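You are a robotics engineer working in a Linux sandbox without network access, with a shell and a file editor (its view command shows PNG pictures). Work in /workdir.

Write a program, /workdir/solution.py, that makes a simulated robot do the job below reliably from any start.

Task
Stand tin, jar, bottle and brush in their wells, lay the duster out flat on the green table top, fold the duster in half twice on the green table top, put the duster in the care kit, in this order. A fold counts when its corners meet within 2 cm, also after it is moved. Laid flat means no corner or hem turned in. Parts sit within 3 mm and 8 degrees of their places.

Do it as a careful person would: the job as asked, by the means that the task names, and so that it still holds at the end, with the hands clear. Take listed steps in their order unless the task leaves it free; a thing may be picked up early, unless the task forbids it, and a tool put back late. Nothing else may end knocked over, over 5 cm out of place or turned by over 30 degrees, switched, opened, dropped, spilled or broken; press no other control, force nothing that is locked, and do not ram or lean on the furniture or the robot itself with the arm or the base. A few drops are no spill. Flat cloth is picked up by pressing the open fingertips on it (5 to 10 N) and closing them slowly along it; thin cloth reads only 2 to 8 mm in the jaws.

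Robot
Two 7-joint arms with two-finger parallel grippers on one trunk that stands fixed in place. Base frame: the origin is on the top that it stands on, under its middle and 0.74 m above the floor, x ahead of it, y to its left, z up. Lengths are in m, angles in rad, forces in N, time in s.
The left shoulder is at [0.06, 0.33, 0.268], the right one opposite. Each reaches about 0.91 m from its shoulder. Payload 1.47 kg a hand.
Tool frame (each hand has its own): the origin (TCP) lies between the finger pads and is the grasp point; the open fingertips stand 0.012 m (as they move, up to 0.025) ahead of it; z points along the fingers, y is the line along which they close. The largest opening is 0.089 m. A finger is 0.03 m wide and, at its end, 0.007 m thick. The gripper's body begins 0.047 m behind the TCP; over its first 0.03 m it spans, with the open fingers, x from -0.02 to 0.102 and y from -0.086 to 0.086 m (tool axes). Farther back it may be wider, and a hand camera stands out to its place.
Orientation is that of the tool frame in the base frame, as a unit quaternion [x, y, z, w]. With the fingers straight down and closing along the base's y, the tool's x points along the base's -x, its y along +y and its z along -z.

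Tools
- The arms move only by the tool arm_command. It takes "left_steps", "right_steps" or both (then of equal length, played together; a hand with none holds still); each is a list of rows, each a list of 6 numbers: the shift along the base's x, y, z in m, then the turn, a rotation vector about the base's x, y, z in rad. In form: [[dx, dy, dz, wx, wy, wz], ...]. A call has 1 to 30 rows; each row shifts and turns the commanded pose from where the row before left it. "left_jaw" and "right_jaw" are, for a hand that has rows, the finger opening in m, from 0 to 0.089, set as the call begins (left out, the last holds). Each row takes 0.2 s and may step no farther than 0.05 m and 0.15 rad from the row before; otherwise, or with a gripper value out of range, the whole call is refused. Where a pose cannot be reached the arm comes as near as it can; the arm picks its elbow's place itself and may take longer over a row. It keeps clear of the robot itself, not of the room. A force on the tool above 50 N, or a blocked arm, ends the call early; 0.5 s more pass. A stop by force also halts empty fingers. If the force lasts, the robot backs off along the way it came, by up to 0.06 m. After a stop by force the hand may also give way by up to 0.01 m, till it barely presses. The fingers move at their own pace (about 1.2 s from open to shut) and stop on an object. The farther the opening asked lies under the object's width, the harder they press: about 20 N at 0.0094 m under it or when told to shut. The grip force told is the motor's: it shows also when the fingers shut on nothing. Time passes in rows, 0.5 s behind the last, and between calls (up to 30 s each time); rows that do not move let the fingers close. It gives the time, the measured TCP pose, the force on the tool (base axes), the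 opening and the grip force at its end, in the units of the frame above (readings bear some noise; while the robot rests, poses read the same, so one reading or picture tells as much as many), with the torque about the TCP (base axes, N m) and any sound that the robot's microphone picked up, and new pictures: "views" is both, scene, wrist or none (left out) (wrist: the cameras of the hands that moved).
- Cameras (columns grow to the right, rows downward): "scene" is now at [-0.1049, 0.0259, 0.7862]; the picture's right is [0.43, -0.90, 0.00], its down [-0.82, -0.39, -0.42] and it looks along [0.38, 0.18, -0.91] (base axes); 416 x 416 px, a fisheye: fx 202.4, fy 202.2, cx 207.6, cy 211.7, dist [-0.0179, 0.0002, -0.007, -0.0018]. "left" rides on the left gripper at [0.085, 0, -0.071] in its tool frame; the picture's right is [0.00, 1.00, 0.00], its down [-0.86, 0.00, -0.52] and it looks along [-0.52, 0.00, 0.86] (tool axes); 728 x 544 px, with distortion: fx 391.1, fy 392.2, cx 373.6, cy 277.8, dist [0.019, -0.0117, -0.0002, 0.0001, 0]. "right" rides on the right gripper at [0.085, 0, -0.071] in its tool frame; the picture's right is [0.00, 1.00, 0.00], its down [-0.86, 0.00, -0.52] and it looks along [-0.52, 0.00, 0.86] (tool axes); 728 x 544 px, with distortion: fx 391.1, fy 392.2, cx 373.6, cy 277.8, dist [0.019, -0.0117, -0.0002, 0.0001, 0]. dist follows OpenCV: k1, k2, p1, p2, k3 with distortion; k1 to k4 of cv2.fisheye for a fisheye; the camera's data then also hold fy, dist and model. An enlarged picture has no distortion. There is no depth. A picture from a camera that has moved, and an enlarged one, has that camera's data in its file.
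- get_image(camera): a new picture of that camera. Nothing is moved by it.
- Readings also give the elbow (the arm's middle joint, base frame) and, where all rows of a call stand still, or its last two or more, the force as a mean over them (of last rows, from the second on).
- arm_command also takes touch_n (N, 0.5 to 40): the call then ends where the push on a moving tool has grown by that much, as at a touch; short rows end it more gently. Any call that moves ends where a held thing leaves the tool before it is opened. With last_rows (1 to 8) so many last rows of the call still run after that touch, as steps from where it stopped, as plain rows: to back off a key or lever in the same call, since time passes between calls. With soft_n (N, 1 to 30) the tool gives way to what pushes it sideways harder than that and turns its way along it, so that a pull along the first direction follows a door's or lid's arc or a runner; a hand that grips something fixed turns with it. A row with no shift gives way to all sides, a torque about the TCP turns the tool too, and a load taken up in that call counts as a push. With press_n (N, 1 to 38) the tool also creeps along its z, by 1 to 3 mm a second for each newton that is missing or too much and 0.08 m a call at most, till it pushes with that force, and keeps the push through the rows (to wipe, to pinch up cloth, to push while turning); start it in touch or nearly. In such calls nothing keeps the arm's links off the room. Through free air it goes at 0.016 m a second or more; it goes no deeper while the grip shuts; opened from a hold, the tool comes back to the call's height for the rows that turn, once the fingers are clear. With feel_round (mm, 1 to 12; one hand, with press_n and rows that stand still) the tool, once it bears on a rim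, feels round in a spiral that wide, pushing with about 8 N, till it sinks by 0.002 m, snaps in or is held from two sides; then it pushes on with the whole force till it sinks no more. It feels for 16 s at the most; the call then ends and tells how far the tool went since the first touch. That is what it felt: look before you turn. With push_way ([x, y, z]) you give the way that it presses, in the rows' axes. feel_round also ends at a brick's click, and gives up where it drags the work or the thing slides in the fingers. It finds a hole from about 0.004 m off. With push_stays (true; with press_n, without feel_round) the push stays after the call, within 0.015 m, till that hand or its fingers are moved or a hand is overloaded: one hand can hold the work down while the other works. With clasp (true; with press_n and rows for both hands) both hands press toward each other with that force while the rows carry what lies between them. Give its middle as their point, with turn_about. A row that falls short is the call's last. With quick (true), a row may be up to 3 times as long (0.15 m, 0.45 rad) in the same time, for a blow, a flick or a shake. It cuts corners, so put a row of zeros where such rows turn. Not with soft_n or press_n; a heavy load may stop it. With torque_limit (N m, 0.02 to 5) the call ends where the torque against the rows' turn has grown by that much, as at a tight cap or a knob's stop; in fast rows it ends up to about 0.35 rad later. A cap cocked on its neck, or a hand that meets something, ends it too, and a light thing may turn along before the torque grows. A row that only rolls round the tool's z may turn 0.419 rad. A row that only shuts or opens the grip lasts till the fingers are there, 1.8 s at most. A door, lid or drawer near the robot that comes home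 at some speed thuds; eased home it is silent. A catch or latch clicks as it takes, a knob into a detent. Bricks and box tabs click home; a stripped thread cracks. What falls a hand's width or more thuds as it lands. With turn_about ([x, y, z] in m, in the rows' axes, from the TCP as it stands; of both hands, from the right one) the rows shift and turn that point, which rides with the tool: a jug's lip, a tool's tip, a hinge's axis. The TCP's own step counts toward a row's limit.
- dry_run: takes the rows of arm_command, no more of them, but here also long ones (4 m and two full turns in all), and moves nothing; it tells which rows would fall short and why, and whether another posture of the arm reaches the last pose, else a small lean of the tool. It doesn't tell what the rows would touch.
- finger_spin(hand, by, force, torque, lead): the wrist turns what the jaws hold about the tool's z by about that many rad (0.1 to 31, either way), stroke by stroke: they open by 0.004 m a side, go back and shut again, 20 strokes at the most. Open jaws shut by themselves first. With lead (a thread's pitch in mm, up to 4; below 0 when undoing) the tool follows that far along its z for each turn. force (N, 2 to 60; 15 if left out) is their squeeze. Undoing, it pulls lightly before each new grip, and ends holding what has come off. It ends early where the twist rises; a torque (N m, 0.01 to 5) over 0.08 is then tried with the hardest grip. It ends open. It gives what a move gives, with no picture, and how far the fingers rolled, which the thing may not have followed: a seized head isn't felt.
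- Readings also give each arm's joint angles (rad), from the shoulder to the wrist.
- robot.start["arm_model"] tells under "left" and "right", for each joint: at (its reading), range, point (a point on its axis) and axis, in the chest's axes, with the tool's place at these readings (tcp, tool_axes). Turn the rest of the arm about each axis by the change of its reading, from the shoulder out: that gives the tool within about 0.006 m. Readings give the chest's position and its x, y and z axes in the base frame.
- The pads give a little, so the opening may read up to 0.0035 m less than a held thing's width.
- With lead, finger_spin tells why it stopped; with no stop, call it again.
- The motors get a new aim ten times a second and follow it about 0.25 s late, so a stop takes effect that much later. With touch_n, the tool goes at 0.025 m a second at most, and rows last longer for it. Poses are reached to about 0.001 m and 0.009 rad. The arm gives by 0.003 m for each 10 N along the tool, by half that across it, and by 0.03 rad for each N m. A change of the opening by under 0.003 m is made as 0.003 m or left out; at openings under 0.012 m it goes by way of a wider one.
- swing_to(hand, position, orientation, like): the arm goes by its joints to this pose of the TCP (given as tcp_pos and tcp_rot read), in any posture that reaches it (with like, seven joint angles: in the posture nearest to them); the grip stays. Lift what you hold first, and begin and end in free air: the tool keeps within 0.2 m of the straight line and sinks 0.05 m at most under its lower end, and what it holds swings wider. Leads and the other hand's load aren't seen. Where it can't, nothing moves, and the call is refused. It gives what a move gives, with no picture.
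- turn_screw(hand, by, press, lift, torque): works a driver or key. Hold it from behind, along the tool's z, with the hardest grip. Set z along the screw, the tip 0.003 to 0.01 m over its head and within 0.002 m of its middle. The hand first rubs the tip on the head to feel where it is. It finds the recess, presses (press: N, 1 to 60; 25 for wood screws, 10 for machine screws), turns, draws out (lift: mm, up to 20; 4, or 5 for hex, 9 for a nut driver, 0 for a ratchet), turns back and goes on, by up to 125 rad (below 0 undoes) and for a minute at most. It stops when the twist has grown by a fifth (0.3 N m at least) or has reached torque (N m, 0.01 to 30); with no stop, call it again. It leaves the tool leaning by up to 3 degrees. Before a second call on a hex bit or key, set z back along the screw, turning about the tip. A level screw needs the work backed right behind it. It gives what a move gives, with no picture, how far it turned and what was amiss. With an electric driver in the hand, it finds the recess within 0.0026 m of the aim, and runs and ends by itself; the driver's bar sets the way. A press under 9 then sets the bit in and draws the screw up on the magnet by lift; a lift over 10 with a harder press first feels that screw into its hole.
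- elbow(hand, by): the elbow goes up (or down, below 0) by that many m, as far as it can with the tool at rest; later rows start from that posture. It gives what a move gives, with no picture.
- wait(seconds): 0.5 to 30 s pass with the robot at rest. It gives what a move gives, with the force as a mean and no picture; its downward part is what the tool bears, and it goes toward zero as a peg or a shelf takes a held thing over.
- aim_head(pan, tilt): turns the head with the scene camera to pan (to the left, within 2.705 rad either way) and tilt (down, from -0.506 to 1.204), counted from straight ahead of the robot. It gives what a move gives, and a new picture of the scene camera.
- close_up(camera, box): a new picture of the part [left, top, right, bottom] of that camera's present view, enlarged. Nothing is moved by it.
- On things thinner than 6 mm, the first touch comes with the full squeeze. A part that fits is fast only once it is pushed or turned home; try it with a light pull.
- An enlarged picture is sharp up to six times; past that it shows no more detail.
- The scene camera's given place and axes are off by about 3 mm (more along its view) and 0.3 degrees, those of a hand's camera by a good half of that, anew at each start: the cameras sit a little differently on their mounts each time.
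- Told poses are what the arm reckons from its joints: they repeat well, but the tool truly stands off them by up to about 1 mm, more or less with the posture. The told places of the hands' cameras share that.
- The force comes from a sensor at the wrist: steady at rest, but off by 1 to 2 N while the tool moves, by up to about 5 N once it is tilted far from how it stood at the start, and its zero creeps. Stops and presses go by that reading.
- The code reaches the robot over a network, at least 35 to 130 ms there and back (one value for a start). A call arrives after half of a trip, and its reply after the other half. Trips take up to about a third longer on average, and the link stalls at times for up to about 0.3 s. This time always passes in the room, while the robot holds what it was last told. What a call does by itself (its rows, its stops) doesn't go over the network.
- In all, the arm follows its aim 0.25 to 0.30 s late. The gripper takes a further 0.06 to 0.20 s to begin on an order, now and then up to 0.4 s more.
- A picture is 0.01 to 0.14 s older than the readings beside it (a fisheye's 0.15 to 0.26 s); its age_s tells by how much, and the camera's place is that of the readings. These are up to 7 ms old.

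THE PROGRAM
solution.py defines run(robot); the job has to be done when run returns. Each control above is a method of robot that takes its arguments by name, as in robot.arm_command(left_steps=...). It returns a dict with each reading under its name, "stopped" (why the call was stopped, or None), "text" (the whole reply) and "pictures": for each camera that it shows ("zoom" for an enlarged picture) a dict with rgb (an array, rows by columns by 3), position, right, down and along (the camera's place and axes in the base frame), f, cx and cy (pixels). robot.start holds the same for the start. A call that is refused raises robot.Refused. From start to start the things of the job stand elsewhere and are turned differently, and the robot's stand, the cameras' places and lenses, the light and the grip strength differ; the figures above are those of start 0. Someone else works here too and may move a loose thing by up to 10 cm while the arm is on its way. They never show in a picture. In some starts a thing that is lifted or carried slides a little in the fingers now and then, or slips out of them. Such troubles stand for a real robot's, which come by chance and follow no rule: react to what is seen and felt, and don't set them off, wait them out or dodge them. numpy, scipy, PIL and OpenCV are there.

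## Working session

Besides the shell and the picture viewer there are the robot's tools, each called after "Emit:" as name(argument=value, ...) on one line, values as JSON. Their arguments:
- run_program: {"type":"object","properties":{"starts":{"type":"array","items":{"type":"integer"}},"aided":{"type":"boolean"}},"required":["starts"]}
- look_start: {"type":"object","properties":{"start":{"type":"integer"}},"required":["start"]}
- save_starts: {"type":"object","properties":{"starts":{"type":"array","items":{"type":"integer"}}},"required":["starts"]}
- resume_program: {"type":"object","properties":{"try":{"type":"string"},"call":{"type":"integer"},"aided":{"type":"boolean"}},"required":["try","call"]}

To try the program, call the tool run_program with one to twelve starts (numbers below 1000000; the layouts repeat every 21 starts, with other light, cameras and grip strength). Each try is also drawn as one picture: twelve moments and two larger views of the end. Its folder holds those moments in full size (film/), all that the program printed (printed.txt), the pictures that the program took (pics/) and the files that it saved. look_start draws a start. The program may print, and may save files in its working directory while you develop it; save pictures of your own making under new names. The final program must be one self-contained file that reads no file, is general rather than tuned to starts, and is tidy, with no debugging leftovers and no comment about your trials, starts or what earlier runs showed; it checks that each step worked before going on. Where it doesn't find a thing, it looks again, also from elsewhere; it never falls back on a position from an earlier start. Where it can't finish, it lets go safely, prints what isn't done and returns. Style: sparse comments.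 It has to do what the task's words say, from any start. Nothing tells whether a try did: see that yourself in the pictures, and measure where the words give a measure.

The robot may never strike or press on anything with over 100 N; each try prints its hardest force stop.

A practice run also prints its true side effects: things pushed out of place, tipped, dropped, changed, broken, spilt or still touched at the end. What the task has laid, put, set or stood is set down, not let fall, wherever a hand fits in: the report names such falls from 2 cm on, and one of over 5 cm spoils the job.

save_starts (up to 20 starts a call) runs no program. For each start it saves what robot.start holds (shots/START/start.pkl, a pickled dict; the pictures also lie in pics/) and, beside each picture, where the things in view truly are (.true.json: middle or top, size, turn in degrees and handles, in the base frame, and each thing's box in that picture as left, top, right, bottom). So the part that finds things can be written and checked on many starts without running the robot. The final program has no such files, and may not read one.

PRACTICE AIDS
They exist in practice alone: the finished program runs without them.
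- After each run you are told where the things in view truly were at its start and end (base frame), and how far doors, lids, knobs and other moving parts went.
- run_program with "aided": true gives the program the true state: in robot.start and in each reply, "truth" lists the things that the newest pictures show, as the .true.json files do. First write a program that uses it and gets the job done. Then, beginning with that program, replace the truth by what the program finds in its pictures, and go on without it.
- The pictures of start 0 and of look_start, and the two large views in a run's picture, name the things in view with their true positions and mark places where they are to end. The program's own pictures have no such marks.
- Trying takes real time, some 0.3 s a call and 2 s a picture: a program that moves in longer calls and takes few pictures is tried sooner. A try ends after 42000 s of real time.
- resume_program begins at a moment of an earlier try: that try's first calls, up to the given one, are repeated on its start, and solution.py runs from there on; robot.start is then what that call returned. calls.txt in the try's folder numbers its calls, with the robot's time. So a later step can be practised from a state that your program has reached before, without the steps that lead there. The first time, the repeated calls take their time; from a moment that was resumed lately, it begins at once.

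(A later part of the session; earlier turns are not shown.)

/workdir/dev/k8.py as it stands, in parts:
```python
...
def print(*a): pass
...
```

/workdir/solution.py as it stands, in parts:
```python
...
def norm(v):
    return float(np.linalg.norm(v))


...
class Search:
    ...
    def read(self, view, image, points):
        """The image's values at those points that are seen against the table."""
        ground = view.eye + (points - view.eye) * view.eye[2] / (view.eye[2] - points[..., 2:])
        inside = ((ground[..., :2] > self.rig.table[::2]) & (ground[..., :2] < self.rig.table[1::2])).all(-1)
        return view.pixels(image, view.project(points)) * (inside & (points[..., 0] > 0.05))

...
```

View /workdir/runs/145_start235/film.png

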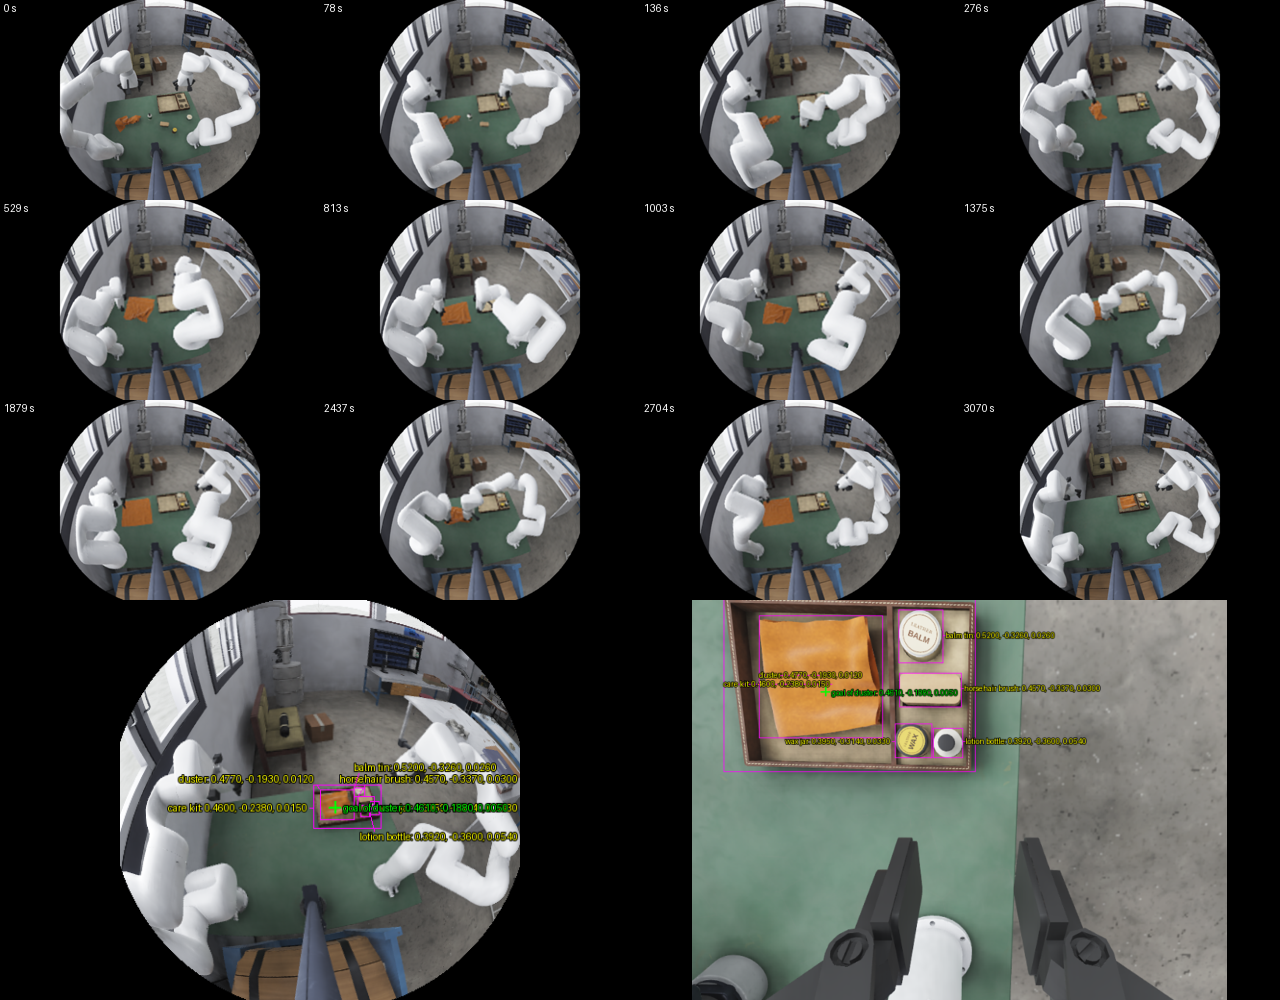

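```bash
cd /workdir && cat src/85_fold.py | head -420
```

```text
# ---------------------------------------------------------------- folding and packing

MEET, OVERHANG, BITE, SCOOP_JAW = 0.02, 0.021, 0.024, 0.088
# The way of the lower fingertip out from under the cloth, as (distance outward, height).
LEAVE = ((0, 0), (0, 0), (0.008, 0.003), (0.016, 0.007), (0.024, 0.013), (0.031, 0.022), (0.033, 0.04), (0.033, 0.08))
# Leans of a folding hand at the start, on top and at the end; the flatter the hand, the less the cloth is strained.
LEANS = {"left": ((0.8, 1.1, 0.8), (0.8, 0.95, 0.7), (0.8, 0.8, 0.6), (0.7, 0.75, 0.55), (0.62, 0.65, 0.48), (0.55, 0.55, 0.4)),
         "right": ((0.8, 1.1, 0.8), (0.8, 1.1, 0.6), (0.8, 1.0, 0.42), (0.7, 0.9, 0.7), (0.7, 0.9, 0.42), (0.56, 0.7, 0.4))}
# How a packing hand ends: its lean, and how much of the way it has rolled from hanging cloth to lying cloth.
ENDINGS = ((0.58, 0.88), (0.5, 0.88), (0.58, 0.7), (0.5, 0.7), (0.42, 0.88), (0.42, 0.7), (0.68, 0.7), (0.5, 0.55), (0.34, 0.65))


class Spoilt(Retry):
    """The duster has to be laid flat again."""


class Piece:
    """The duster, flat or folded, as a rectangle with a side that is to face away from the robot."""

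    def __init__(self, rig, outline, yaw, size):
        self.rig, self.area, self.size, self.lengths, self.overhang = rig, outline.area, size, None, OVERHANG
        self.layers = round(SIDE ** 2 / np.prod(size))
        self.note(outline, yaw)

    def note(self, outline, yaw):
        """Its left and right side are measured from their near ends, as the far ones may droop over the table's edge."""
        frame = outline.frame()
        far_right, far_left, near_left, near_right = np.roll(frame, -(frame @ heading(yaw - np.pi / 4)).argmax(), 0)
        nears, fars = np.array([near_left, near_right]), np.array([far_left, far_right])
        self.outline, self.ways = outline, unit(fars - nears)
        for near, way in zip(nears, self.ways):
            along, across = local(outline.rim, np.r_[near, angle_of(way)]).T
            near += (along[np.abs(across) < 0.02].min(initial=-0.002) + 0.002) * way
        if self.lengths is None:
            self.lengths = np.linalg.norm(fars - nears, axis=1, keepdims=True)
            self.lengths += (self.size[0] - self.lengths) / 2 * (self.layers == 1)
        self.middles, self.yaw = nears + self.ways * self.lengths / 2, angle_of(self.ways.sum(0))

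    def look(self, yaw):
        outline = overlook(self.rig, 0.25 + self.size[0] / 2)
        if not 0.84 < outline.area / self.area < 1.1:
            raise Spoilt("the duster got rumpled")
        self.note(outline, yaw)

    def steer(self, start, goal):
        """Slide its far side from one (x, y, yaw) to another: the whole cloth with two hands, a folded one with one, whose turn it lags."""
        def leg(back, goal, *half_span):
            return [[*placed([-back, 0], place), place[2], *half_span] for place in (start, goal)]

        back = 0.075 if goal[0] > start[0] - 0.01 else SIDE / 2
        lag = [0, 0, 0.015 * start[2] + np.clip(2 * start[2], -0.027, 0.027)]
        if not (self.layers == 1 and slide(self.rig, leg(back, goal, 0.09)) or slide(self.rig, leg(min(0.1, self.size[0] / 2), goal - lag))):
            raise Spoilt("no hand can slide the duster")

    def held(self):
        """Whether both hands have it, and the right one, which takes the open corners, all of its layers."""
        if self.layers == 1:
            self.rig.ply = np.clip(self.rig.opening("right"), 0.0013, 0.0017)
        return holding(self.rig, "left", 0.0009) and holding(self.rig, "right", self.rig.ply + 0.00053 * self.layers - 0.00089)

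    def bring_to_edge(self, y):
        """Slide it till its far side juts out a little over the table's edge."""
        for play in (0.004, 0.004, 0.005, 0.006, 0.008, 0.012):
            ends, x = self.middles + self.ways * self.size[0] / 2, self.rig.edge + self.overhang
            yaw = wrap(angle_of(ends[0] - ends[1]) - np.pi / 2)
            if abs(yaw) < 0.08 and np.abs(ends[:, 0] - x).max() < play and abs(ends[:, 1].mean() - y) < 2 * play:
                return
            self.steer(np.r_[ends.mean(0), yaw], np.array([x, y, 0.0]))
            self.rig.cloth, self.yaw = np.array([[x - self.size[0] / 2, y]]), 0.0
            self.look(0.0)
        raise Spoilt("the duster does not stay at the table's edge")


def scooping(hand, point, tilt, yaw, opening=0.0, roll=0.0, pitch=0.0):
    """Fingers that lean in from the hand's own side, with the tip of the lower one at a point."""
    sign = SIGN[hand]
    R = turned(yaw * UP) @ turned([0, pitch, 0]) @ turned([-sign * tilt, 0, 0]) @ down(np.pi * (sign > 0) - sign * roll)
    return point - tip_length(opening) * R[:, 2] + opening / 2 * np.sign(R[2, 1]) * R[:, 1], R


def arc(angle, roundness):
    """A point of the way over a fold: a gable (roundness 1) suits limp cloth, a circle (2) a stiff sheet."""
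    return heading(angle) / np.linalg.norm(heading(angle), roundness)


def leaving(p, R):
    """Poses that draw parting fingers out from under the cloth."""
    p, out = p + 0.01 * np.sign(R[2, 1]) * R[:, 1], unit(at(-R[:, 2], 0.0))
    return [(p + distance * out + z * UP, R) for distance, z in LEAVE]


def slip_out(rig, hands):
    rig.glide({hand: leaving(*rig.aims[hand]) for hand in hands}, {hand: 0.022 for hand in hands})


class Scoop:
    """A hold that leaves no crease: one finger goes under a corner that juts out over the table's far edge.
    The cloth curves up into the fingers, so on a narrow piece the hands have to close in on each other."""

    def __init__(self, rig, hand, middle, way, tilt, narrow):
        self.rig, self.hand, self.way, self.tilt = rig, hand, way, tilt
        self.out, self.yaw, self.give = SIGN[hand] * perp(way), -0.13 * SIGN[hand], 0.0065 if narrow else 0.001
        self.pivot = middle - BITE * self.out
        self.reach = (rig.edge + 0.0185 - self.pivot[0]) / way[0]
        self.point = self.pivot + self.reach * way - self.give * self.out
        spot = self.point + self.give * self.out * (0.2 if hand == "left" else 1)
        low = max(0.012 - SCOOP_JAW * np.sin(tilt), -0.04 if hand == "left" else -0.046)
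        # Outward, ahead, up and the opening: the finger follows a drooping corner out as it lifts it.
        way = ((0.042 + 0.02 * narrow, 0, 0.04, SCOOP_JAW), (0.042, 0, low, SCOOP_JAW), (0, 0, low, SCOOP_JAW),
               (0.006, 0.003, -0.02, SCOOP_JAW), (0.001, 0.001, -0.004, SCOOP_JAW), (0, 0, -0.001, 0.045), (0, 0, 0.002, 0.006))
        self.jaws = [jaw for *_, jaw in way]
        self.poses = [scooping(hand, at(spot + [x, SIGN[hand] * y], z), tilt, self.yaw, jaw) for y, x, z, jaw in way]

    def errand(self, poses):
        lifted = scooping(self.hand, at(self.point - 0.002 * self.way, 0.012), self.tilt, self.yaw)
        return Errand(self.rig, self.hand, [self.poses[0], lifted] + poses + leaving(*poses[-1])[-3:], SCOOP_JAW, True, self.poses[1:3])

    def folding(self, tilts, pitch, top, slack, roundness):
        """The errand that turns the corner over, onto the other end of its side, by a way that neither pulls nor pushes the rest."""
        poses = []
        for t in np.linspace(0, 1, 13)[1:]:
            along, rise = arc(np.pi * t, roundness)
            inward = self.give * (1 - 0.4 * t) + slack * np.sin(np.pi * t)
            point = at(self.pivot + self.reach * along * self.way - inward * self.out,
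                       (0.006 + (top - 0.006) * t) * (1 - rise) + (self.reach + 0.002) * rise)
            tilt = np.interp(t, [0, 0.4, 0.55, 0.8], np.array(tilts)[[0, 1, 1, 2]])
            yaw = self.yaw + 2 * t * (angle_of(self.way) - self.yaw)
            poses.append(scooping(self.hand, point, tilt, yaw, roll=np.pi * t, pitch=pitch * t))
        return self.errand(poses)

    def packing(self, here, there, way, top, tilt, share):
        """The errand that lets the packet hang from its far side and draws it into the tray, away from the robot or toward it."""
        def pose(place, x, z, roll, tilt):
            inward = 0.012 * (self.tilt - tilt) * SIGN[self.hand]
            return scooping(self.hand, at(placed([x, y - inward], place), z), tilt, self.yaw + place[2] - here[2], roll=roll)

        x, y = local(self.point, here)
        length, foot, poses = x + SIDE / 4, -SIDE / 4, []
        for angle in np.array([1, 2, 3]) * np.pi / 6:
            along, rise = arc(angle, 1.5)
            poses.append(pose(here, foot + length * along, 0.006 + length * rise, angle, self.tilt))
        poses += [pose(here + t * (there - here), foot + t * (way * (foot - 0.01) - foot), 0.25, np.pi / 2, tilt if t else self.tilt)
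                  for t in np.arange(4) / 3]
        for t in np.linspace(0, 1, 6):
            along, rise = arc((1 - t) * np.pi / 2, 1.3)
            poses.append(pose(there, way * (foot - 0.01 + length * along), top * (1 - rise) + (length - BITE - 0.005) * rise,
                              (1 - way * share * t ** 1.25) * np.pi / 2, tilt))
        return self.errand(poses)

    def take(self):
        rig, hand = self.rig, self.hand
        stops = [{hand: pose} for pose in self.poses]
        if play(rig, *stops[1:3], step=0.02, touch_n=10)["stopped"]:
            rig.edges.append(rig.edge + 0.004)
            rig.move(hand, *self.poses[0])
            return False
        play(rig, *stops[3:-2], step=0.012)
        for stop, jaw in zip(stops[-2:], self.jaws[-2:]):
            play(rig, stop, step=0.008, jaws={hand: jaw})
        rig.set_jaws({hand: 0.0})
        return holding(rig, hand, 0.0011)


def take_across(rig, piece, plans):
    """Take the corners, play the errands and let go. False if the hands cannot get there."""
    errands = [errand for _, errand in plans]
    if not get_ready(rig, errands):
        return False
    check_unmoved(rig, "left", piece.outline)
    stops = stops_of(errands)[2:-3]
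    if all(scoop.take() for scoop, _ in plans[::-1]):
        play(rig, stops[0], step=0.004)
        squeeze(rig, weak_gaps(rig, HANDS))
    if not piece.held():
        slip_out(rig, [hand for hand in HANDS if rig.opening(hand) < 0.02] or HANDS[1:])
        piece.overhang = OVERHANG + 0.002 + 0.001 * piece.layers
        raise Retry("the duster's corners are not between the fingers")
    if play(rig, *stops[1:], step=0.02)["stopped"]:
        reached = nearest(rig, stops)
        if reached < 0.6 * len(stops) and not all(holding(rig, hand) for hand in HANDS):
            convey(rig, *stops[reached::-1], step=0.02)
            slip_out(rig, HANDS)
            raise Retry("the duster slipped from one hand")
        convey(rig, *stops[reached:], step=0.02)
    slip_out(rig, HANDS)
    return True


def fold_plans(rig, first, middles, ways):
    """Pairs of holds and errands that fold the far end onto the near one, the flattest hands first."""
    bulges, *course = ([[0.0005], [0.0005]], 0.013, 0.011, 1.3) if first else ([[0.005], [0.003]], 0.015, 0.002, 1.5)
    for skipped in (0, 3, 5):
        plans = []
        for hand, middle, way in zip(HANDS, middles + bulges * ways, ways):
            scoops = ((Scoop(rig, hand, middle, way, tilts[0], not first), tilts, pitch)
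                      for tilts in LEANS[hand][skipped:] for pitch in (0.35, 0.5, 0.2))
            options = ((scoop, scoop.folding(tilts, pitch, *course)) for scoop, tilts, pitch in scoops)
            plans += itertools.islice((plan for plan in options if plan[1].postures), 1)
        if len(plans) < 2:
            return
        yield plans


def tray_place(rig):
    """The tray's middle, and the way of its sides that is nearest to straight ahead."""
    return np.r_[placed(TRAY, rig.kit), wrap(4 * rig.kit[2]) / 4]


def pack_plans(rig, middles, ways):
    """Pairs of holds and errands that take the packet into the tray, the gentlest first."""
    here, there = np.r_[middles.mean(0), angle_of(ways.sum(0))], tray_place(rig)
    scoops = [Scoop(rig, hand, middle, way, 0.8, True) for hand, middle, way in zip(HANDS, middles, ways)]
    for top, way in itertools.product((0.024, 0.03), (1, -1)):
        options = []
        for scoop in scoops:
            plans = ((scoop, scoop.packing(here, there, way, top, *ending)) for ending in ENDINGS)
            options.append(list(itertools.islice((plan for plan in plans if plan[1].postures), 3)))
        yield from itertools.product(*options)


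def work_from_edge(rig, piece, lanes, planner):
    """Slide the piece to the table's edge, in the first lane where the arms have room, and play the first plan that they can."""
    def roomy(y):
        middles = np.array([[rig.edge + OVERHANG - piece.size[0] / 2, y + sign * piece.size[1] / 2] for sign in (1, -1)])
        return any(planner(middles, np.eye(2)[[0, 0]]))

    piece.bring_to_edge(next((y for y in lanes if roomy(y - 0.006) and roomy(y + 0.006)), lanes[0]))
    for leeway in (0.0, 0.005):
        if rig.eased(leeway, lambda: any(take_across(rig, piece, plans) for plans in planner(piece.middles, piece.ways))):
            return
    raise Retry("the hands have no room to move the duster")


def fold(rig, piece):
    first = piece.size[0] == piece.size[1]
    lanes = lane(rig, rig.table[3] - 0.39) + np.array([0, 0.008, -0.008, 0.016, 0.03]) if first else lane(rig) - np.array([0.02, 0, 0.04])
    work_from_edge(rig, piece, lanes, functools.partial(fold_plans, rig, first))
    rig.cloth = (piece.middles - piece.ways * SIDE / 4).mean(0)[None]


def pack(rig, piece):
    """Carry the folded duster by the side where its layers end, so that they stay together."""
    work_from_edge(rig, piece, lane(rig) + np.array([-0.02, 0, 0.02, 0.04]), functools.partial(pack_plans, rig))
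    rig.cloth = placed(TRAY, rig.kit)[None]


def persist(rig, piece, step):
    """Try a step again for as long as the duster keeps its shape."""
    for _ in range(3):
        try:
            return step(rig, piece)
        except Spoilt:
            raise
        except Retry as trouble:
            print(trouble)
            release(rig)
            piece.look(piece.yaw)
    raise Spoilt("the step keeps failing")


def smooth_pleat(rig, outline, size, corner):
    """Where the packet has buckled in the tray, draw its foot back. Gives its outline then."""
    place = tray_place(rig)
    way, missing = np.sign(local(corner, place)[0]), size[0] * (1.02 - outline.area / np.prod(size))
    foot = np.percentile(way * local(outline.rim, place)[:, 0], 12)
    pull, y = min(missing, foot + TRAY_HALF[0] - 0.012), local(outline.centre, place)[1]
    leg = [[*placed([way * (foot + 0.022 - x), y], place), place[2]] for x in (0, pull)]
    return overlook(rig, 0.25 + size[1] / 2) if pull > 0.011 and slide(rig, leg, quarters=(0, 2)) else outline


def check_fold(rig, size, hands, play, excess, in_tray=False):
    """The outline of what was just let go. Its layers have to meet under these hands, and to cover a rectangle of this size
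    and little more. Not all that is amiss can be seen, so the limits are tight while there is time to begin again."""
    nears = [tips(rig, hand)[:2] for hand in hands]
    outline = measure(rig, 0.25 + size[1] / 2)
    if in_tray:
        outline = smooth_pleat(rig, outline, size, nears[0])
    mercy = np.interp(rig.state["clock"], [0.35 * PATIENCE, 0.8 * PATIENCE], [0, 1])
    if (outline.size() - size > [0.017, 0.023]).any() or not 0.845 < outline.area / np.prod(size) < 1 + excess + 0.04 * mercy:
        raise Spoilt("the duster is not folded square")
    if any(corner_spread(rig, outline, near) > play + mercy * (MEET - play) for near in nears):
        raise Spoilt("the duster's corners do not meet")
    if in_tray and not box(TRAY_HALF + 0.002, TRAY)(local(outline.rim, rig.kit)).all():
        raise Spoilt("the duster does not lie inside the tray")
    return outline


def put_away(rig):
    """Lay the duster flat, fold it twice and pack it; after a poor fold, begin again."""
    rig.berth = 0.008
    for attempt in itertools.count():
        try:
            if "left" not in rig.mounts and rig.park("right"):
                rig.calibrate("left", np.array([min(rig.kit[0], 0.4), max(rig.kit[1] + 0.06, -0.1)]))
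            outline = flatten(rig, anew=attempt > 0)
            side = np.median(outline.widths())
            # A quarter turn to the left before each next step brings the open corners to the far right.
            persist(rig, Piece(rig, outline, 0.0, (side, side)), fold)
            outline = check_fold(rig, (side / 2, side), HANDS, 0.012, 0.1)
            persist(rig, Piece(rig, outline, -np.pi / 2, (side, side / 2)), fold)
            outline = check_fold(rig, (side / 2, side / 2), ["right"], 0.015, 0.095)
            persist(rig, Piece(rig, outline, -np.pi / 2, (side / 2, side / 2)), pack)
            check_fold(rig, (side / 2, side / 2), ["right"], 0.0175, 0.055, in_tray=True)
            return
        except Retry as trouble:
            print(trouble)
            release(rig)
        if rig.state["clock"] > PATIENCE - 400:
            raise GiveUp("the duster does not lie neatly folded in the kit")
```

```bash
cd /workdir && cat src/85_fold.py | tail -n +421; cat src/90_run.py
```

```text
# ---------------------------------------------------------------- the job

def check_wells(rig):
    """See that every item still stands in its well, and stand again any that does not."""
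    doubtful, spot = ITEMS, placed(INSERT / 2, rig.kit)
    for turn in (0.0, 1.2, -1.2):
        if doubtful:
            view = rig.outlook("right", at(spot, 0.19), down(rig.arms["right"].bearing(spot) + turn))
            doubtful = [item for item in doubtful if not seated(rig, item, view)]
    for item in doubtful:
        stand(rig, item)


def run(robot):
    rig = Lookout(robot)
    steps = {"finding the table": rig.find_table}
    steps |= {f"the {item.name} in its well": functools.partial(stand, rig, item) for item in ITEMS}
    steps |= {"checking the wells": functools.partial(check_wells, rig),
              "the duster laid flat, folded twice and put in the kit": functools.partial(put_away, rig),
              "the last check of the wells": functools.partial(check_wells, rig)}
    try:
        for name in list(steps):
            steps[name]()
            del steps[name]
    except (GiveUp, Retry) as trouble:
        print(f"Stopped: {trouble}. Not done: {'; '.join(steps)}.")
    for clear in [functools.partial(release, rig)] + [functools.partial(rig.park, hand) for hand in HANDS]:
        with contextlib.suppress(Retry):
            clear()
```

```bash
cd /workdir && cat > dev/judge.py <<'EOF'
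import re,sys,numpy as np,itertools
txt=open(sys.argv[1]).read()
for m in re.finditer(r'(\d+) (\[\[.*?\]\])',txt):
    c=np.array(eval(m.group(2)))
    print(m.group(1),'3D %.1f'%(1000*max(np.linalg.norm(a-b) for a,b in itertools.combinations(c,2))),'2D %.1f'%(1000*max(np.linalg.norm((a-b)[:2]) for a,b in itertools.combinations(c,2))))
EOF
cat > /tmp/r145.txt <<'EOF'
231 [[0.542, -0.297, 0.012], [0.541, -0.293, 0.009], [0.554, -0.287, 0.014], [0.546, -0.289, 0.013]]
232 [[0.341, -0.22, 0.025], [0.339, -0.216, 0.023], [0.336, -0.217, 0.008], [0.34, -0.221, 0.021]]
233 [[0.516, -0.236, 0.006], [0.519, -0.231, 0.01], [0.518, -0.239, 0.009], [0.517, -0.231, 0.006]]
234 [[0.55, -0.308, 0.019], [0.55, -0.31, 0.011], [0.557, -0.306, 0.006], [0.549, -0.304, 0.009]]
235 [[0.544, -0.257, 0.021], [0.528, -0.249, 0.006], [0.541, -0.258, 0.036], [0.54, -0.261, 0.032]]
236 [[0.498, -0.17, 0.02], [0.492, -0.178, 0.016], [0.499, -0.171, 0.007], [0.498, -0.171, 0.006]]
237 [[0.509, -0.254, 0.017], [0.51, -0.254, 0.017], [0.514, -0.248, 0.007], [0.515, -0.247, 0.006]]
238 [[0.499, -0.353, 0.014], [0.5, -0.354, 0.015], [0.497, -0.358, 0.024], [0.504, -0.343, 0.017]]
239 [[0.471, -0.164, 0.023], [0.469, -0.17, 0.006], [0.474, -0.172, 0.006], [0.471, -0.17, 0.015]]
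240 [[0.562, -0.346, 0.01], [0.556, -0.341, 0.009], [0.563, -0.341, 0.021], [0.562, -0.348, 0.019]]
241 [[0.477, -0.396, 0.009], [0.476, -0.397, 0.008], [0.48, -0.396, 0.006], [0.479, -0.387, 0.006]]
242 [[0.521, -0.292, 0.006], [0.525, -0.291, 0.006], [0.525, -0.295, 0.009], [0.522, -0.286, 0.018]]
EOF
python dev/judge.py /tmp/r145.txt; ls runs/145_start235/pics | sort -n | tail -30 | tr '\n' ' '; echo; tail -50 runs/145_start235/calls.txt | tr '\n' ';'; grep -n "def corner_spread" -A62 solution.py
```

```text
231 3D 15.7 2D 15.6
232 3D 18.0 2D 5.8
233 3D 8.6 2D 8.1
234 3D 14.9 2D 8.2
235 3D 33.9 2D 17.9
236 3D 14.0 2D 10.0
237 3D 14.4 2D 9.2
238 3D 18.0 2D 16.6
239 3D 19.0 2D 8.5
240 3D 13.9 2D 9.2
241 3D 10.6 2D 10.4
242 3D 13.5 2D 9.5
1412_left.json 1412_left.png 1436_left.json 1436_left.png 1437_zoom.json 1437_zoom.png 1438_zoom.json 1438_zoom.png 1449_left.json 1449_left.png 1460_left.json 1460_left.png 1468_left.json 1468_left.png 1489_left.json 1489_left.png 1490_zoom.json 1490_zoom.png 1502_left.json 1502_left.png 1512_left.json 1512_left.png 1518_left.json 1518_left.png 1544_left.json 1544_left.png 1545_zoom.json 1545_zoom.png 1548_right.json 1548_right.png 
1424 2963.5 s elbow;1425 2964.5 s arm_command;1426 2964.6 s get_image;1427 2966.4 s arm_command;1428 2967.7 s arm_command;1429 2970.1 s arm_command;1430 2971.7 s arm_command;1431 2973.3 s arm_command;1432 2974.9 s arm_command;1433 2976.1 s arm_command;1434 2977.5 s arm_command;1435 2979.5 s arm_command;1436 2979.5 s get_image;1437 2983.6 s arm_command;1438 2984.6 s elbow;1439 2990.1 s arm_command;1440 2993.8 s arm_command;1441 2996.5 s arm_command;1442 2996.5 s get_image;1443 3003.2 s arm_command;1444 3004.8 s arm_command;1445 3006.5 s arm_command;1446 3007.7 s arm_command;1447 3008.9 s arm_command;1448 3015.3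 s arm_command;1449 3016.8 s arm_command;1450 3018.0 s arm_command;1451 3019.2 s arm_command;1452 3024.8 s arm_command;1453 3026.0 s arm_command;1454 3027.3 s arm_command;1455 3028.5 s arm_command;1456 3035.5 s arm_command;1457 3037.9 s arm_command;1458 3038.9 s elbow;1459 3041.2 s arm_command;1460 3042.2 s elbow;1461 3047.4 s arm_command;1462 3049.6 s arm_command;1463 3052.1 s arm_command;1464 3053.2 s arm_command;1465 3056.2 s swing_to;1466 3057.7 s arm_command;1467 3057.8 s get_image;1468 3058.1 s close_up;1469 3061.7 s arm_command;1470 3063.7 s arm_command;1471 3063.7 s get_image;1472 3067.6 s arm_command;1473 3070.3 s arm_command;1670:def corner_spread(rig, outline, near):
1671-    """How far apart the layers end at this corner of the folded duster, as far as a close-up shows them:
1672-    the top layer's tip, and those that stand out against the ground."""
1673-    corner, before, _, after = np.roll(outline.quad(), -cdist(outline.quad(), [near]).argmin(), 0)
1674-    out, height = unit(unit(corner - before) + unit(corner - after)), 0.006 + TRAY_FLOOR * box(KIT_HALF)(local(corner, rig.kit))
1675-    offsets, middle = plan_grid(0.0, 0.03, 0.0002), corner - 0.018 * out
1676-    view = rig.close_up(outline.view, at(middle, height))
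1677-    uv = view.project(at(middle + offsets, height))
1678-    cloth = ndimage.binary_fill_holes(largest(ndimage.gaussian_filter(view.pixels(view.colour("duster"), uv), 1.5) > 0.5))
1679-    seen = ndimage.minimum_filter(view.pixels(view.clear, uv) > 0.99, 49)
1680-    if (cloth & seen).mean() < 0.1:
1681-        raise Retry("the duster's corner is not in sight")
1682-    lines = lines_in(np.log(view.pixels(view.grey, uv, 1.0)))
1683-    hems = seen & (lines > np.maximum(4 * np.median(lines[cloth & seen]), 0.8 * ndimage.maximum_filter(lines, 7)))
1684-    rim = max(cv2.findContours(cloth.astype(np.uint8), cv2.RETR_EXTERNAL, cv2.CHAIN_APPROX_NONE)[0], key=len)[:, 0, ::-1]
1685-    bend, rim = bend_of(rim, 10) * seen[tuple(rim.T)], offsets[tuple(rim.T)]
1686-    ends = [rim[(rim @ out).argmax()], top_tip(offsets, cloth, hems, out)]
1687-    outward = (unit(2 * rim - np.roll(rim, 10, 0) - np.roll(rim, -10, 0)) @ out > 0.8) & (cdist(rim, ends[:1])[:, 0] < 0.028)
1688-    ends += list(rim[outward & (bend > 0.85) & (bend == ndimage.maximum_filter1d(bend, 15, mode="wrap"))])
1689-    return cdist(ends, ends).max()
1690-
1691-
1692-def check_unmoved(rig, hand, outline):
1693-    """From a waiting hand's camera, see that no bare table shows inside the outline."""
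1694-    covered = outline.points[outline.depth[outline.mask] > 0.007]
1695-    if (rig.look(hand).sample("table", at(covered, 0.0))[0] > 0.5).sum() * CELL ** 2 > 0.0003:
1696-        raise Retry("the duster has moved")
1697-
1698-
1699-# ---------------------------------------------------------------- handling cloth
1700-
1701-TWISTS = np.pi * np.array([0, -0.25, 0.25, 0.5, 0.75])
1702-
1703-
1704-def tip_pose(point, R, opening=0.0):
1705-    """The tool pose with the fingertips over a point and their lowest corner at its height."""
1706-    return point + 0.015 * abs(R[2, 0]) * UP - tip_length(opening) * R[:, 2], R
1707-
1708-
1709-class Errand:
1710-    """One hand's poses for a move on the cloth: over it, just above it, and on with shut fingers.
1711-    The entry is the way that the open fingers take from just above it."""
1712-
1713-    def __init__(self, rig, hand, poses, jaw, paired=False, entry=None):
1714-        aside = [0, -0.12 * (paired and hand == "right"), 0]
1715-        self.rig, self.hand, self.jaw = rig, hand, jaw
1716-        self.poses = [(at(poses[0][0] + aside, 0.17), poses[0][1])] + poses
1717-        self.entry = self.poses[:2] + (entry or poses[1:2])
1718-
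1719-    def suits(self, q):
1720-        """Whether the arm can play the errand from this posture."""
1721-        rig, hand = self.rig, self.hand
1722-        postures = rig.trace(hand, q, line(*self.entry), self.jaw, NOBODY) and rig.trace(hand, q, line(*self.poses), 0.01, NOBODY)
1723-        if not postures or hand == "right":
1724-            return bool(postures)
1725-        # Near the upright, or with the forearm folded onto the shoulder, the left arm swings its elbow out to the wall.
1726-        _, shoulder, twist, elbow = np.array(postures).T[:4]
1727-        shoulder = np.abs(shoulder) + 5 * rig.leeway
1728-        bend = np.minimum(2.84 + 0.4 * np.clip(shoulder - 0.3, 0, 0.3) + 5 * rig.leeway, 2.755 + 0.7 * np.maximum(1.45 - twist, 0))
1729-        return bool((shoulder > 0.25).all() and (elbow < bend).all())
1730-
1731-    @functools.cached_property
1732-    def postures(self):
```

```bash
cd /workdir && cat src/65_outline.py
```

```text
# ---------------------------------------------------------------- the duster's outline

SIDE, CELL = 0.289, 0.0015


def bend_of(rim, steps):
    a, b = rim - np.roll(rim, steps, 0), np.roll(rim, -steps, 0) - rim
    return np.arctan2(cross2(a, b), (a * b).sum(1))


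class Corner:
    """A convex bend of the outline. Its quality tells how much it looks like one of the cloth's own corners."""

    def __init__(self, rim, index):
        def legs(near, far):
            steps = np.arange(int(near / CELL), int(far / CELL))
            return [rim[(index + sign * steps) % len(rim)] for sign in (1, -1)]

        self.index, self.point = index, rim[index]
        near, far = ([unit(leg.mean(0) - self.point) for leg in legs(*span)] for span in ((0.008, 0.02), (0.03, 0.055)))
        self.angle, tip = (np.arccos(np.clip(a @ b, -1, 1)) for a, b in (far, near))
        self.inward = unit(perp(far[0] - far[1]))
        bent = max(abs(cross2(a, b)) for a, b in zip(near, far))
        square = np.interp(np.degrees(self.angle), [25, 60, 80, 98, 125, 160], [0.55, 0.6, 1.0, 1.0, 0.35, 0.1])
        self.quality = square * np.interp(tip - self.angle, [0.15, 0.7], [1.0, 0.7]) * np.interp(bent, [0.15, 0.5], [1.0, 0.8])


class Outline:
    def __init__(self, grid, mask, view=None):
        self.grid, self.mask, self.points, self.view = grid, mask, grid[mask], view
        self.area, self.centre = mask.sum() * CELL ** 2, grid[mask].mean(0)
        self.share, self.depth = self.area / SIDE ** 2, ndimage.distance_transform_edt(mask) * CELL
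        rim = max(cv2.findContours(mask.astype(np.uint8), cv2.RETR_EXTERNAL, cv2.CHAIN_APPROX_NONE)[0], key=len)[:, 0]
        rim = ndimage.gaussian_filter1d(grid[rim[:, 1], rim[:, 0]], 0.8, axis=0, mode="wrap")
        rim = rim if cross2(rim, np.roll(rim, -1, 0)).sum() > 0 else rim[::-1]
        run = np.r_[0, np.linalg.norm(np.diff(rim, axis=0), axis=1).cumsum()]
        self.rim = rim = np.stack([np.interp(np.arange(0, run[-1], CELL), run, v) for v in rim.T], -1)
        bend = (bend_of(rim, 6) + bend_of(rim, 20)) / 2
        peaks = np.flatnonzero((bend == ndimage.maximum_filter1d(bend, 41, mode="wrap")) & (bend > 0.4))
        self.corners = [Corner(rim, index) for index in peaks]

    def inside(self, points):
        """How deep in the outline the points lie."""
        where = (np.asarray(points) - self.grid[0, 0]) / CELL
        return ndimage.map_coordinates(self.depth, np.moveaxis(np.atleast_2d(where), -1, 0), order=1)

    def chord(self, a, b):
        """The ends of the outline's chord on the line through two points."""
        points = a + np.arange(-0.2, 0.5, 0.001)[:, None] * unit(b - a)
        inside = self.inside(points) > CELL / 2
        return points[inside][[0, -1]] if inside.any() else np.array([a, a])

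    def quad(self):
        """The four points of the rim that reach farthest toward the corners of its box, counterclockwise."""
        yaw = np.radians(cv2.minAreaRect(self.rim.astype(np.float32))[2])
        return np.array([self.rim[(self.rim @ heading(yaw + (k + 0.5) * np.pi / 2)).argmax()] for k in range(4)])

    def size(self):
        """The sides of its box, the shorter first."""
        return np.sort(cv2.minAreaRect(self.rim.astype(np.float32))[1])

    def frame(self):
        """The points where the hems, drawn on straight, would meet."""
        quad, found = self.quad(), []
        for k, point in enumerate(quad):
            normals, offsets = [], []
            for step in (1, -1):
                along, way = unit(quad[(k + step) % 4] - point), self.rim - point
                hem = self.rim[(np.abs(way @ along - 0.075) < 0.045) & (np.abs(way @ perp(along)) < 0.04)]
                fit = cv2.fitLine(1000 * hem, cv2.DIST_L1, 0, 0.01, 0.001).reshape(2, 2) if len(hem) > 20 else (along, 1000 * point)
                normals.append(perp(fit[0]))
                offsets.append(normals[-1] @ fit[1] / 1000)
            found.append(np.linalg.lstsq(normals, offsets, rcond=None)[0])
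        return np.array(found)

    def shortfalls(self):
        """How far the rim stays behind each of those points."""
        frame = self.frame()
        outs = unit(frame - self.centre)
        return (frame * outs).sum(1) - (self.rim @ outs.T).max(0)

    def gaps(self):
        """The middle of a square of the cloth's size round it, the ways that its sides face and the bare area along each."""
        middle, _, degrees = cv2.minAreaRect(self.rim.astype(np.float32))
        yaws, points = wrap(np.radians(degrees) + np.arange(4) * np.pi / 2), plan_grid([SIDE / 2 - 0.024, 0], [0.022, SIDE / 2 - 0.002], CELL)
        bare = [(self.inside(placed(points, np.r_[middle, yaw]).reshape(-1, 2)) < CELL / 2).sum() * CELL ** 2 for yaw in yaws]
        return np.array(middle), yaws, np.array(bare)

    def widths(self):
        """From hem to hem, at several places along each pair of hems."""
        a, b, c, d = self.frame()
        return np.array([[norm(np.diff(self.chord(p + t * (q - p), s + t * (r - s)), axis=0)) for t in np.linspace(0.1, 0.9, 8)]
                         for p, q, r, s in ((a, b, c, d), (b, c, d, a))])


def largest(mask):
    labels = ndimage.label(mask)[0]
    return labels == 1 + np.bincount(labels.ravel(), minlength=2)[1:].argmax()


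def cloth_in(view, points, kit):
    """How far the points show cloth, with the pale sheen on its folds, and how far they are in sight."""
    (orange, seen), warm = view.sample("orange", points), view.sample("warm", points)[0]
    beside, between = ndimage.binary_dilation(orange > 0.5, iterations=3), ndimage.binary_closing(orange > 0.5, iterations=4)
    return np.where(np.where(box(KIT_HALF)(local(points, kit)), between, beside), warm, orange), seen


def outline_in(views, grid, kit):
    """The cloth's outline from these views, or None, and the points of it that border on what is not in sight."""
    hits, seen = np.zeros((2,) + grid.shape[:2], np.float32)
    for view in views:
        more, shown = cloth_in(view, at(grid, 0.003 + TRAY_FLOOR * box(KIT_HALF)(local(grid, kit))), kit)
        hits, seen = np.where((shown > 0.99) & (seen <= 0.99), more, hits), np.maximum(seen, shown)
    mask = ndimage.binary_fill_holes(largest(ndimage.binary_opening(hits > 0.5)))
    if mask.sum() * CELL ** 2 < 0.002:
        return None, []
    return Outline(grid, mask, views[-1]), grid[ndimage.binary_dilation(mask, iterations=3) & ~mask & (seen < 0.99)]


def view_from_above(rig, spot, height):
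    """A picture with the spot in the gap between the fingers."""
    for hand, yaw in itertools.product(HANDS, (0.0, -0.4, 0.4, -0.8)):
        R = down(yaw, 0.42)
        p = at(spot, height) - R @ LENS
        if rig.park(other(hand)) and rig.travel(hand, p, R, 0.089):
            return rig.look(hand)
    return rig.outlook("left", *PARKED["left"])


def overlook(rig, height=0.46):
    """The duster's whole outline as it lies now."""
    x0, x1, y0, y1 = rig.table + [0, 0.08, 0, 0]
    y0 = min(y0, rig.kit[1] - 0.2)
    grid = plan_grid([(x0 + x1) / 2, (y0 + y1) / 2], [(x1 - x0) / 2, (y1 - y0) / 2], CELL)
    spot = rig.cloth.mean(0) if len(rig.cloth) else np.array([0.35, 0.15])
    views, outline = [], None
    for elsewhere in ([0.35, 0.15], [0.35, -0.15], [0.25, 0.25], [0.45, 0.0]):
        views.append(view_from_above(rig, np.clip(spot, [0.3, -0.32], [0.5, 0.25]), height))
        rig.extend_table(views[-1])
        rig.find_edge(views[-1])
        rig.fit_kit(views[-1])
        outline, cut = outline_in(views, grid, rig.kit)
        if outline and len(cut) < 20:
            break
        spot, height = (np.array(elsewhere), 0.46) if outline is None else ((cut.mean(0) + outline.centre) / 2, height)
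    if outline is None or len(cut) > 150:
        raise Retry("the duster is not in sight")
    rig.cloth = outline.points[::40]
    return outline


def measure(rig, height):
    """The outline as seen from straight above its middle."""
    before, outline = rig.cloth.mean(0) if len(rig.cloth) else np.zeros(2), overlook(rig, height)
    return outline if norm(outline.centre - before) < 0.025 else overlook(rig, height)


def lines_in(image):
    """How strongly a thin line or a sharp step runs through each pixel."""
    offsets, strengths = plan_grid(0.0, 24, 1), []
    for yaw in np.arange(24) * np.pi / 24:
        along, across = np.moveaxis(local(offsets, np.array([0, 0, yaw])), -1, 0)
        window, wave = np.exp(-along ** 2 / 200 - across ** 2 / 18), np.exp(0.7j * across)
        kernel = window * (wave - np.average(wave, weights=window))
        strengths.append(np.hypot(cv2.filter2D(image, -1, kernel.real), cv2.filter2D(image, -1, kernel.imag)))
    return np.max(strengths, 0)


def top_tip(offsets, cloth, hems, out):
    """The top layer has no hem in a wedge behind it. Where it ends bluntly its tip is turned in, and lies that much farther back."""
    wedge = (unit(offsets) @ out < -0.84) & (offsets @ out > -0.028)
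    top = offsets[cloth & (cv2.filter2D(np.float32(hems), -1, np.float32(wedge), borderType=cv2.BORDER_CONSTANT) < 30)]
    end = top[top @ out > (top @ out).max() - 0.003] @ perp(out)
    return ((top @ out).max() - max(np.ptp(end) / 2 - 0.0035, 0)) * out + np.median(end) * perp(out)


def corner_spread(rig, outline, near):
    """How far apart the layers end at this corner of the folded duster, as far as a close-up shows them:
    the top layer's tip, and those that stand out against the ground."""
    corner, before, _, after = np.roll(outline.quad(), -cdist(outline.quad(), [near]).argmin(), 0)
    out, height = unit(unit(corner - before) + unit(corner - after)), 0.006 + TRAY_FLOOR * box(KIT_HALF)(local(corner, rig.kit))
    offsets, middle = plan_grid(0.0, 0.03, 0.0002), corner - 0.018 * out
    view = rig.close_up(outline.view, at(middle, height))
    uv = view.project(at(middle + offsets, height))
    cloth = ndimage.binary_fill_holes(largest(ndimage.gaussian_filter(view.pixels(view.colour("duster"), uv), 1.5) > 0.5))
    seen = ndimage.minimum_filter(view.pixels(view.clear, uv) > 0.99, 49)
    if (cloth & seen).mean() < 0.1:
        raise Retry("the duster's corner is not in sight")
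    lines = lines_in(np.log(view.pixels(view.grey, uv, 1.0)))
    hems = seen & (lines > np.maximum(4 * np.median(lines[cloth & seen]), 0.8 * ndimage.maximum_filter(lines, 7)))
    rim = max(cv2.findContours(cloth.astype(np.uint8), cv2.RETR_EXTERNAL, cv2.CHAIN_APPROX_NONE)[0], key=len)[:, 0, ::-1]
    bend, rim = bend_of(rim, 10) * seen[tuple(rim.T)], offsets[tuple(rim.T)]
    ends = [rim[(rim @ out).argmax()], top_tip(offsets, cloth, hems, out)]
    outward = (unit(2 * rim - np.roll(rim, 10, 0) - np.roll(rim, -10, 0)) @ out > 0.8) & (cdist(rim, ends[:1])[:, 0] < 0.028)
    ends += list(rim[outward & (bend > 0.85) & (bend == ndimage.maximum_filter1d(bend, 15, mode="wrap"))])
    return cdist(ends, ends).max()


def check_unmoved(rig, hand, outline):
    """From a waiting hand's camera, see that no bare table shows inside the outline."""
    covered = outline.points[outline.depth[outline.mask] > 0.007]
    if (rig.look(hand).sample("table", at(covered, 0.0))[0] > 0.5).sum() * CELL ** 2 > 0.0003:
        raise Retry("the duster has moved")
```

```bash
cd /workdir && cat > dev/mont.py <<'EOF'
import sys,cv2,numpy as np
out,cols,w=sys.argv[1],int(sys.argv[2]),int(sys.argv[3])
ims=[]
for f in sys.argv[4:]:
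    im=cv2.imread(f); h=int(w*0.75); s=min(w/im.shape[1],h/im.shape[0]); im=cv2.resize(im,None,fx=s,fy=s,interpolation=cv2.INTER_AREA if s<1 else cv2.INTER_CUBIC)
    c=np.zeros((h,w,3),np.uint8); c[:im.shape[0],:im.shape[1]]=im[:h,:w]
    cv2.putText(c,f.replace('runs/','').replace('pics/','').replace('.png',''),(4,14),0,0.45,(255,255,255),1); ims.append(c)
while len(ims)%cols: ims.append(ims[0]*0)
cv2.imwrite(out,np.vstack([np.hstack(ims[i:i+cols]) for i in range(0,len(ims),cols)]))
EOF
P=runs/145_start235/pics; python dev/mont.py /tmp/m.png 3 600 $P/1436_left.png $P/1489_left.png $P/1490_zoom.png $P/1512_left.png $P/1544_left.png $P/1545_zoom.png
fs=""; for s in 231 232 233 234 235 236 237 238 239 240 241 242; do f=$(ls runs/145_start$s/pics/ | grep right.png | sort -n | tail -1); fs="$fs runs/145_start$s/pics/$f"; done; python dev/mont.py /tmp/m2.png 4 480 $fs
```

```text
(no output)
```

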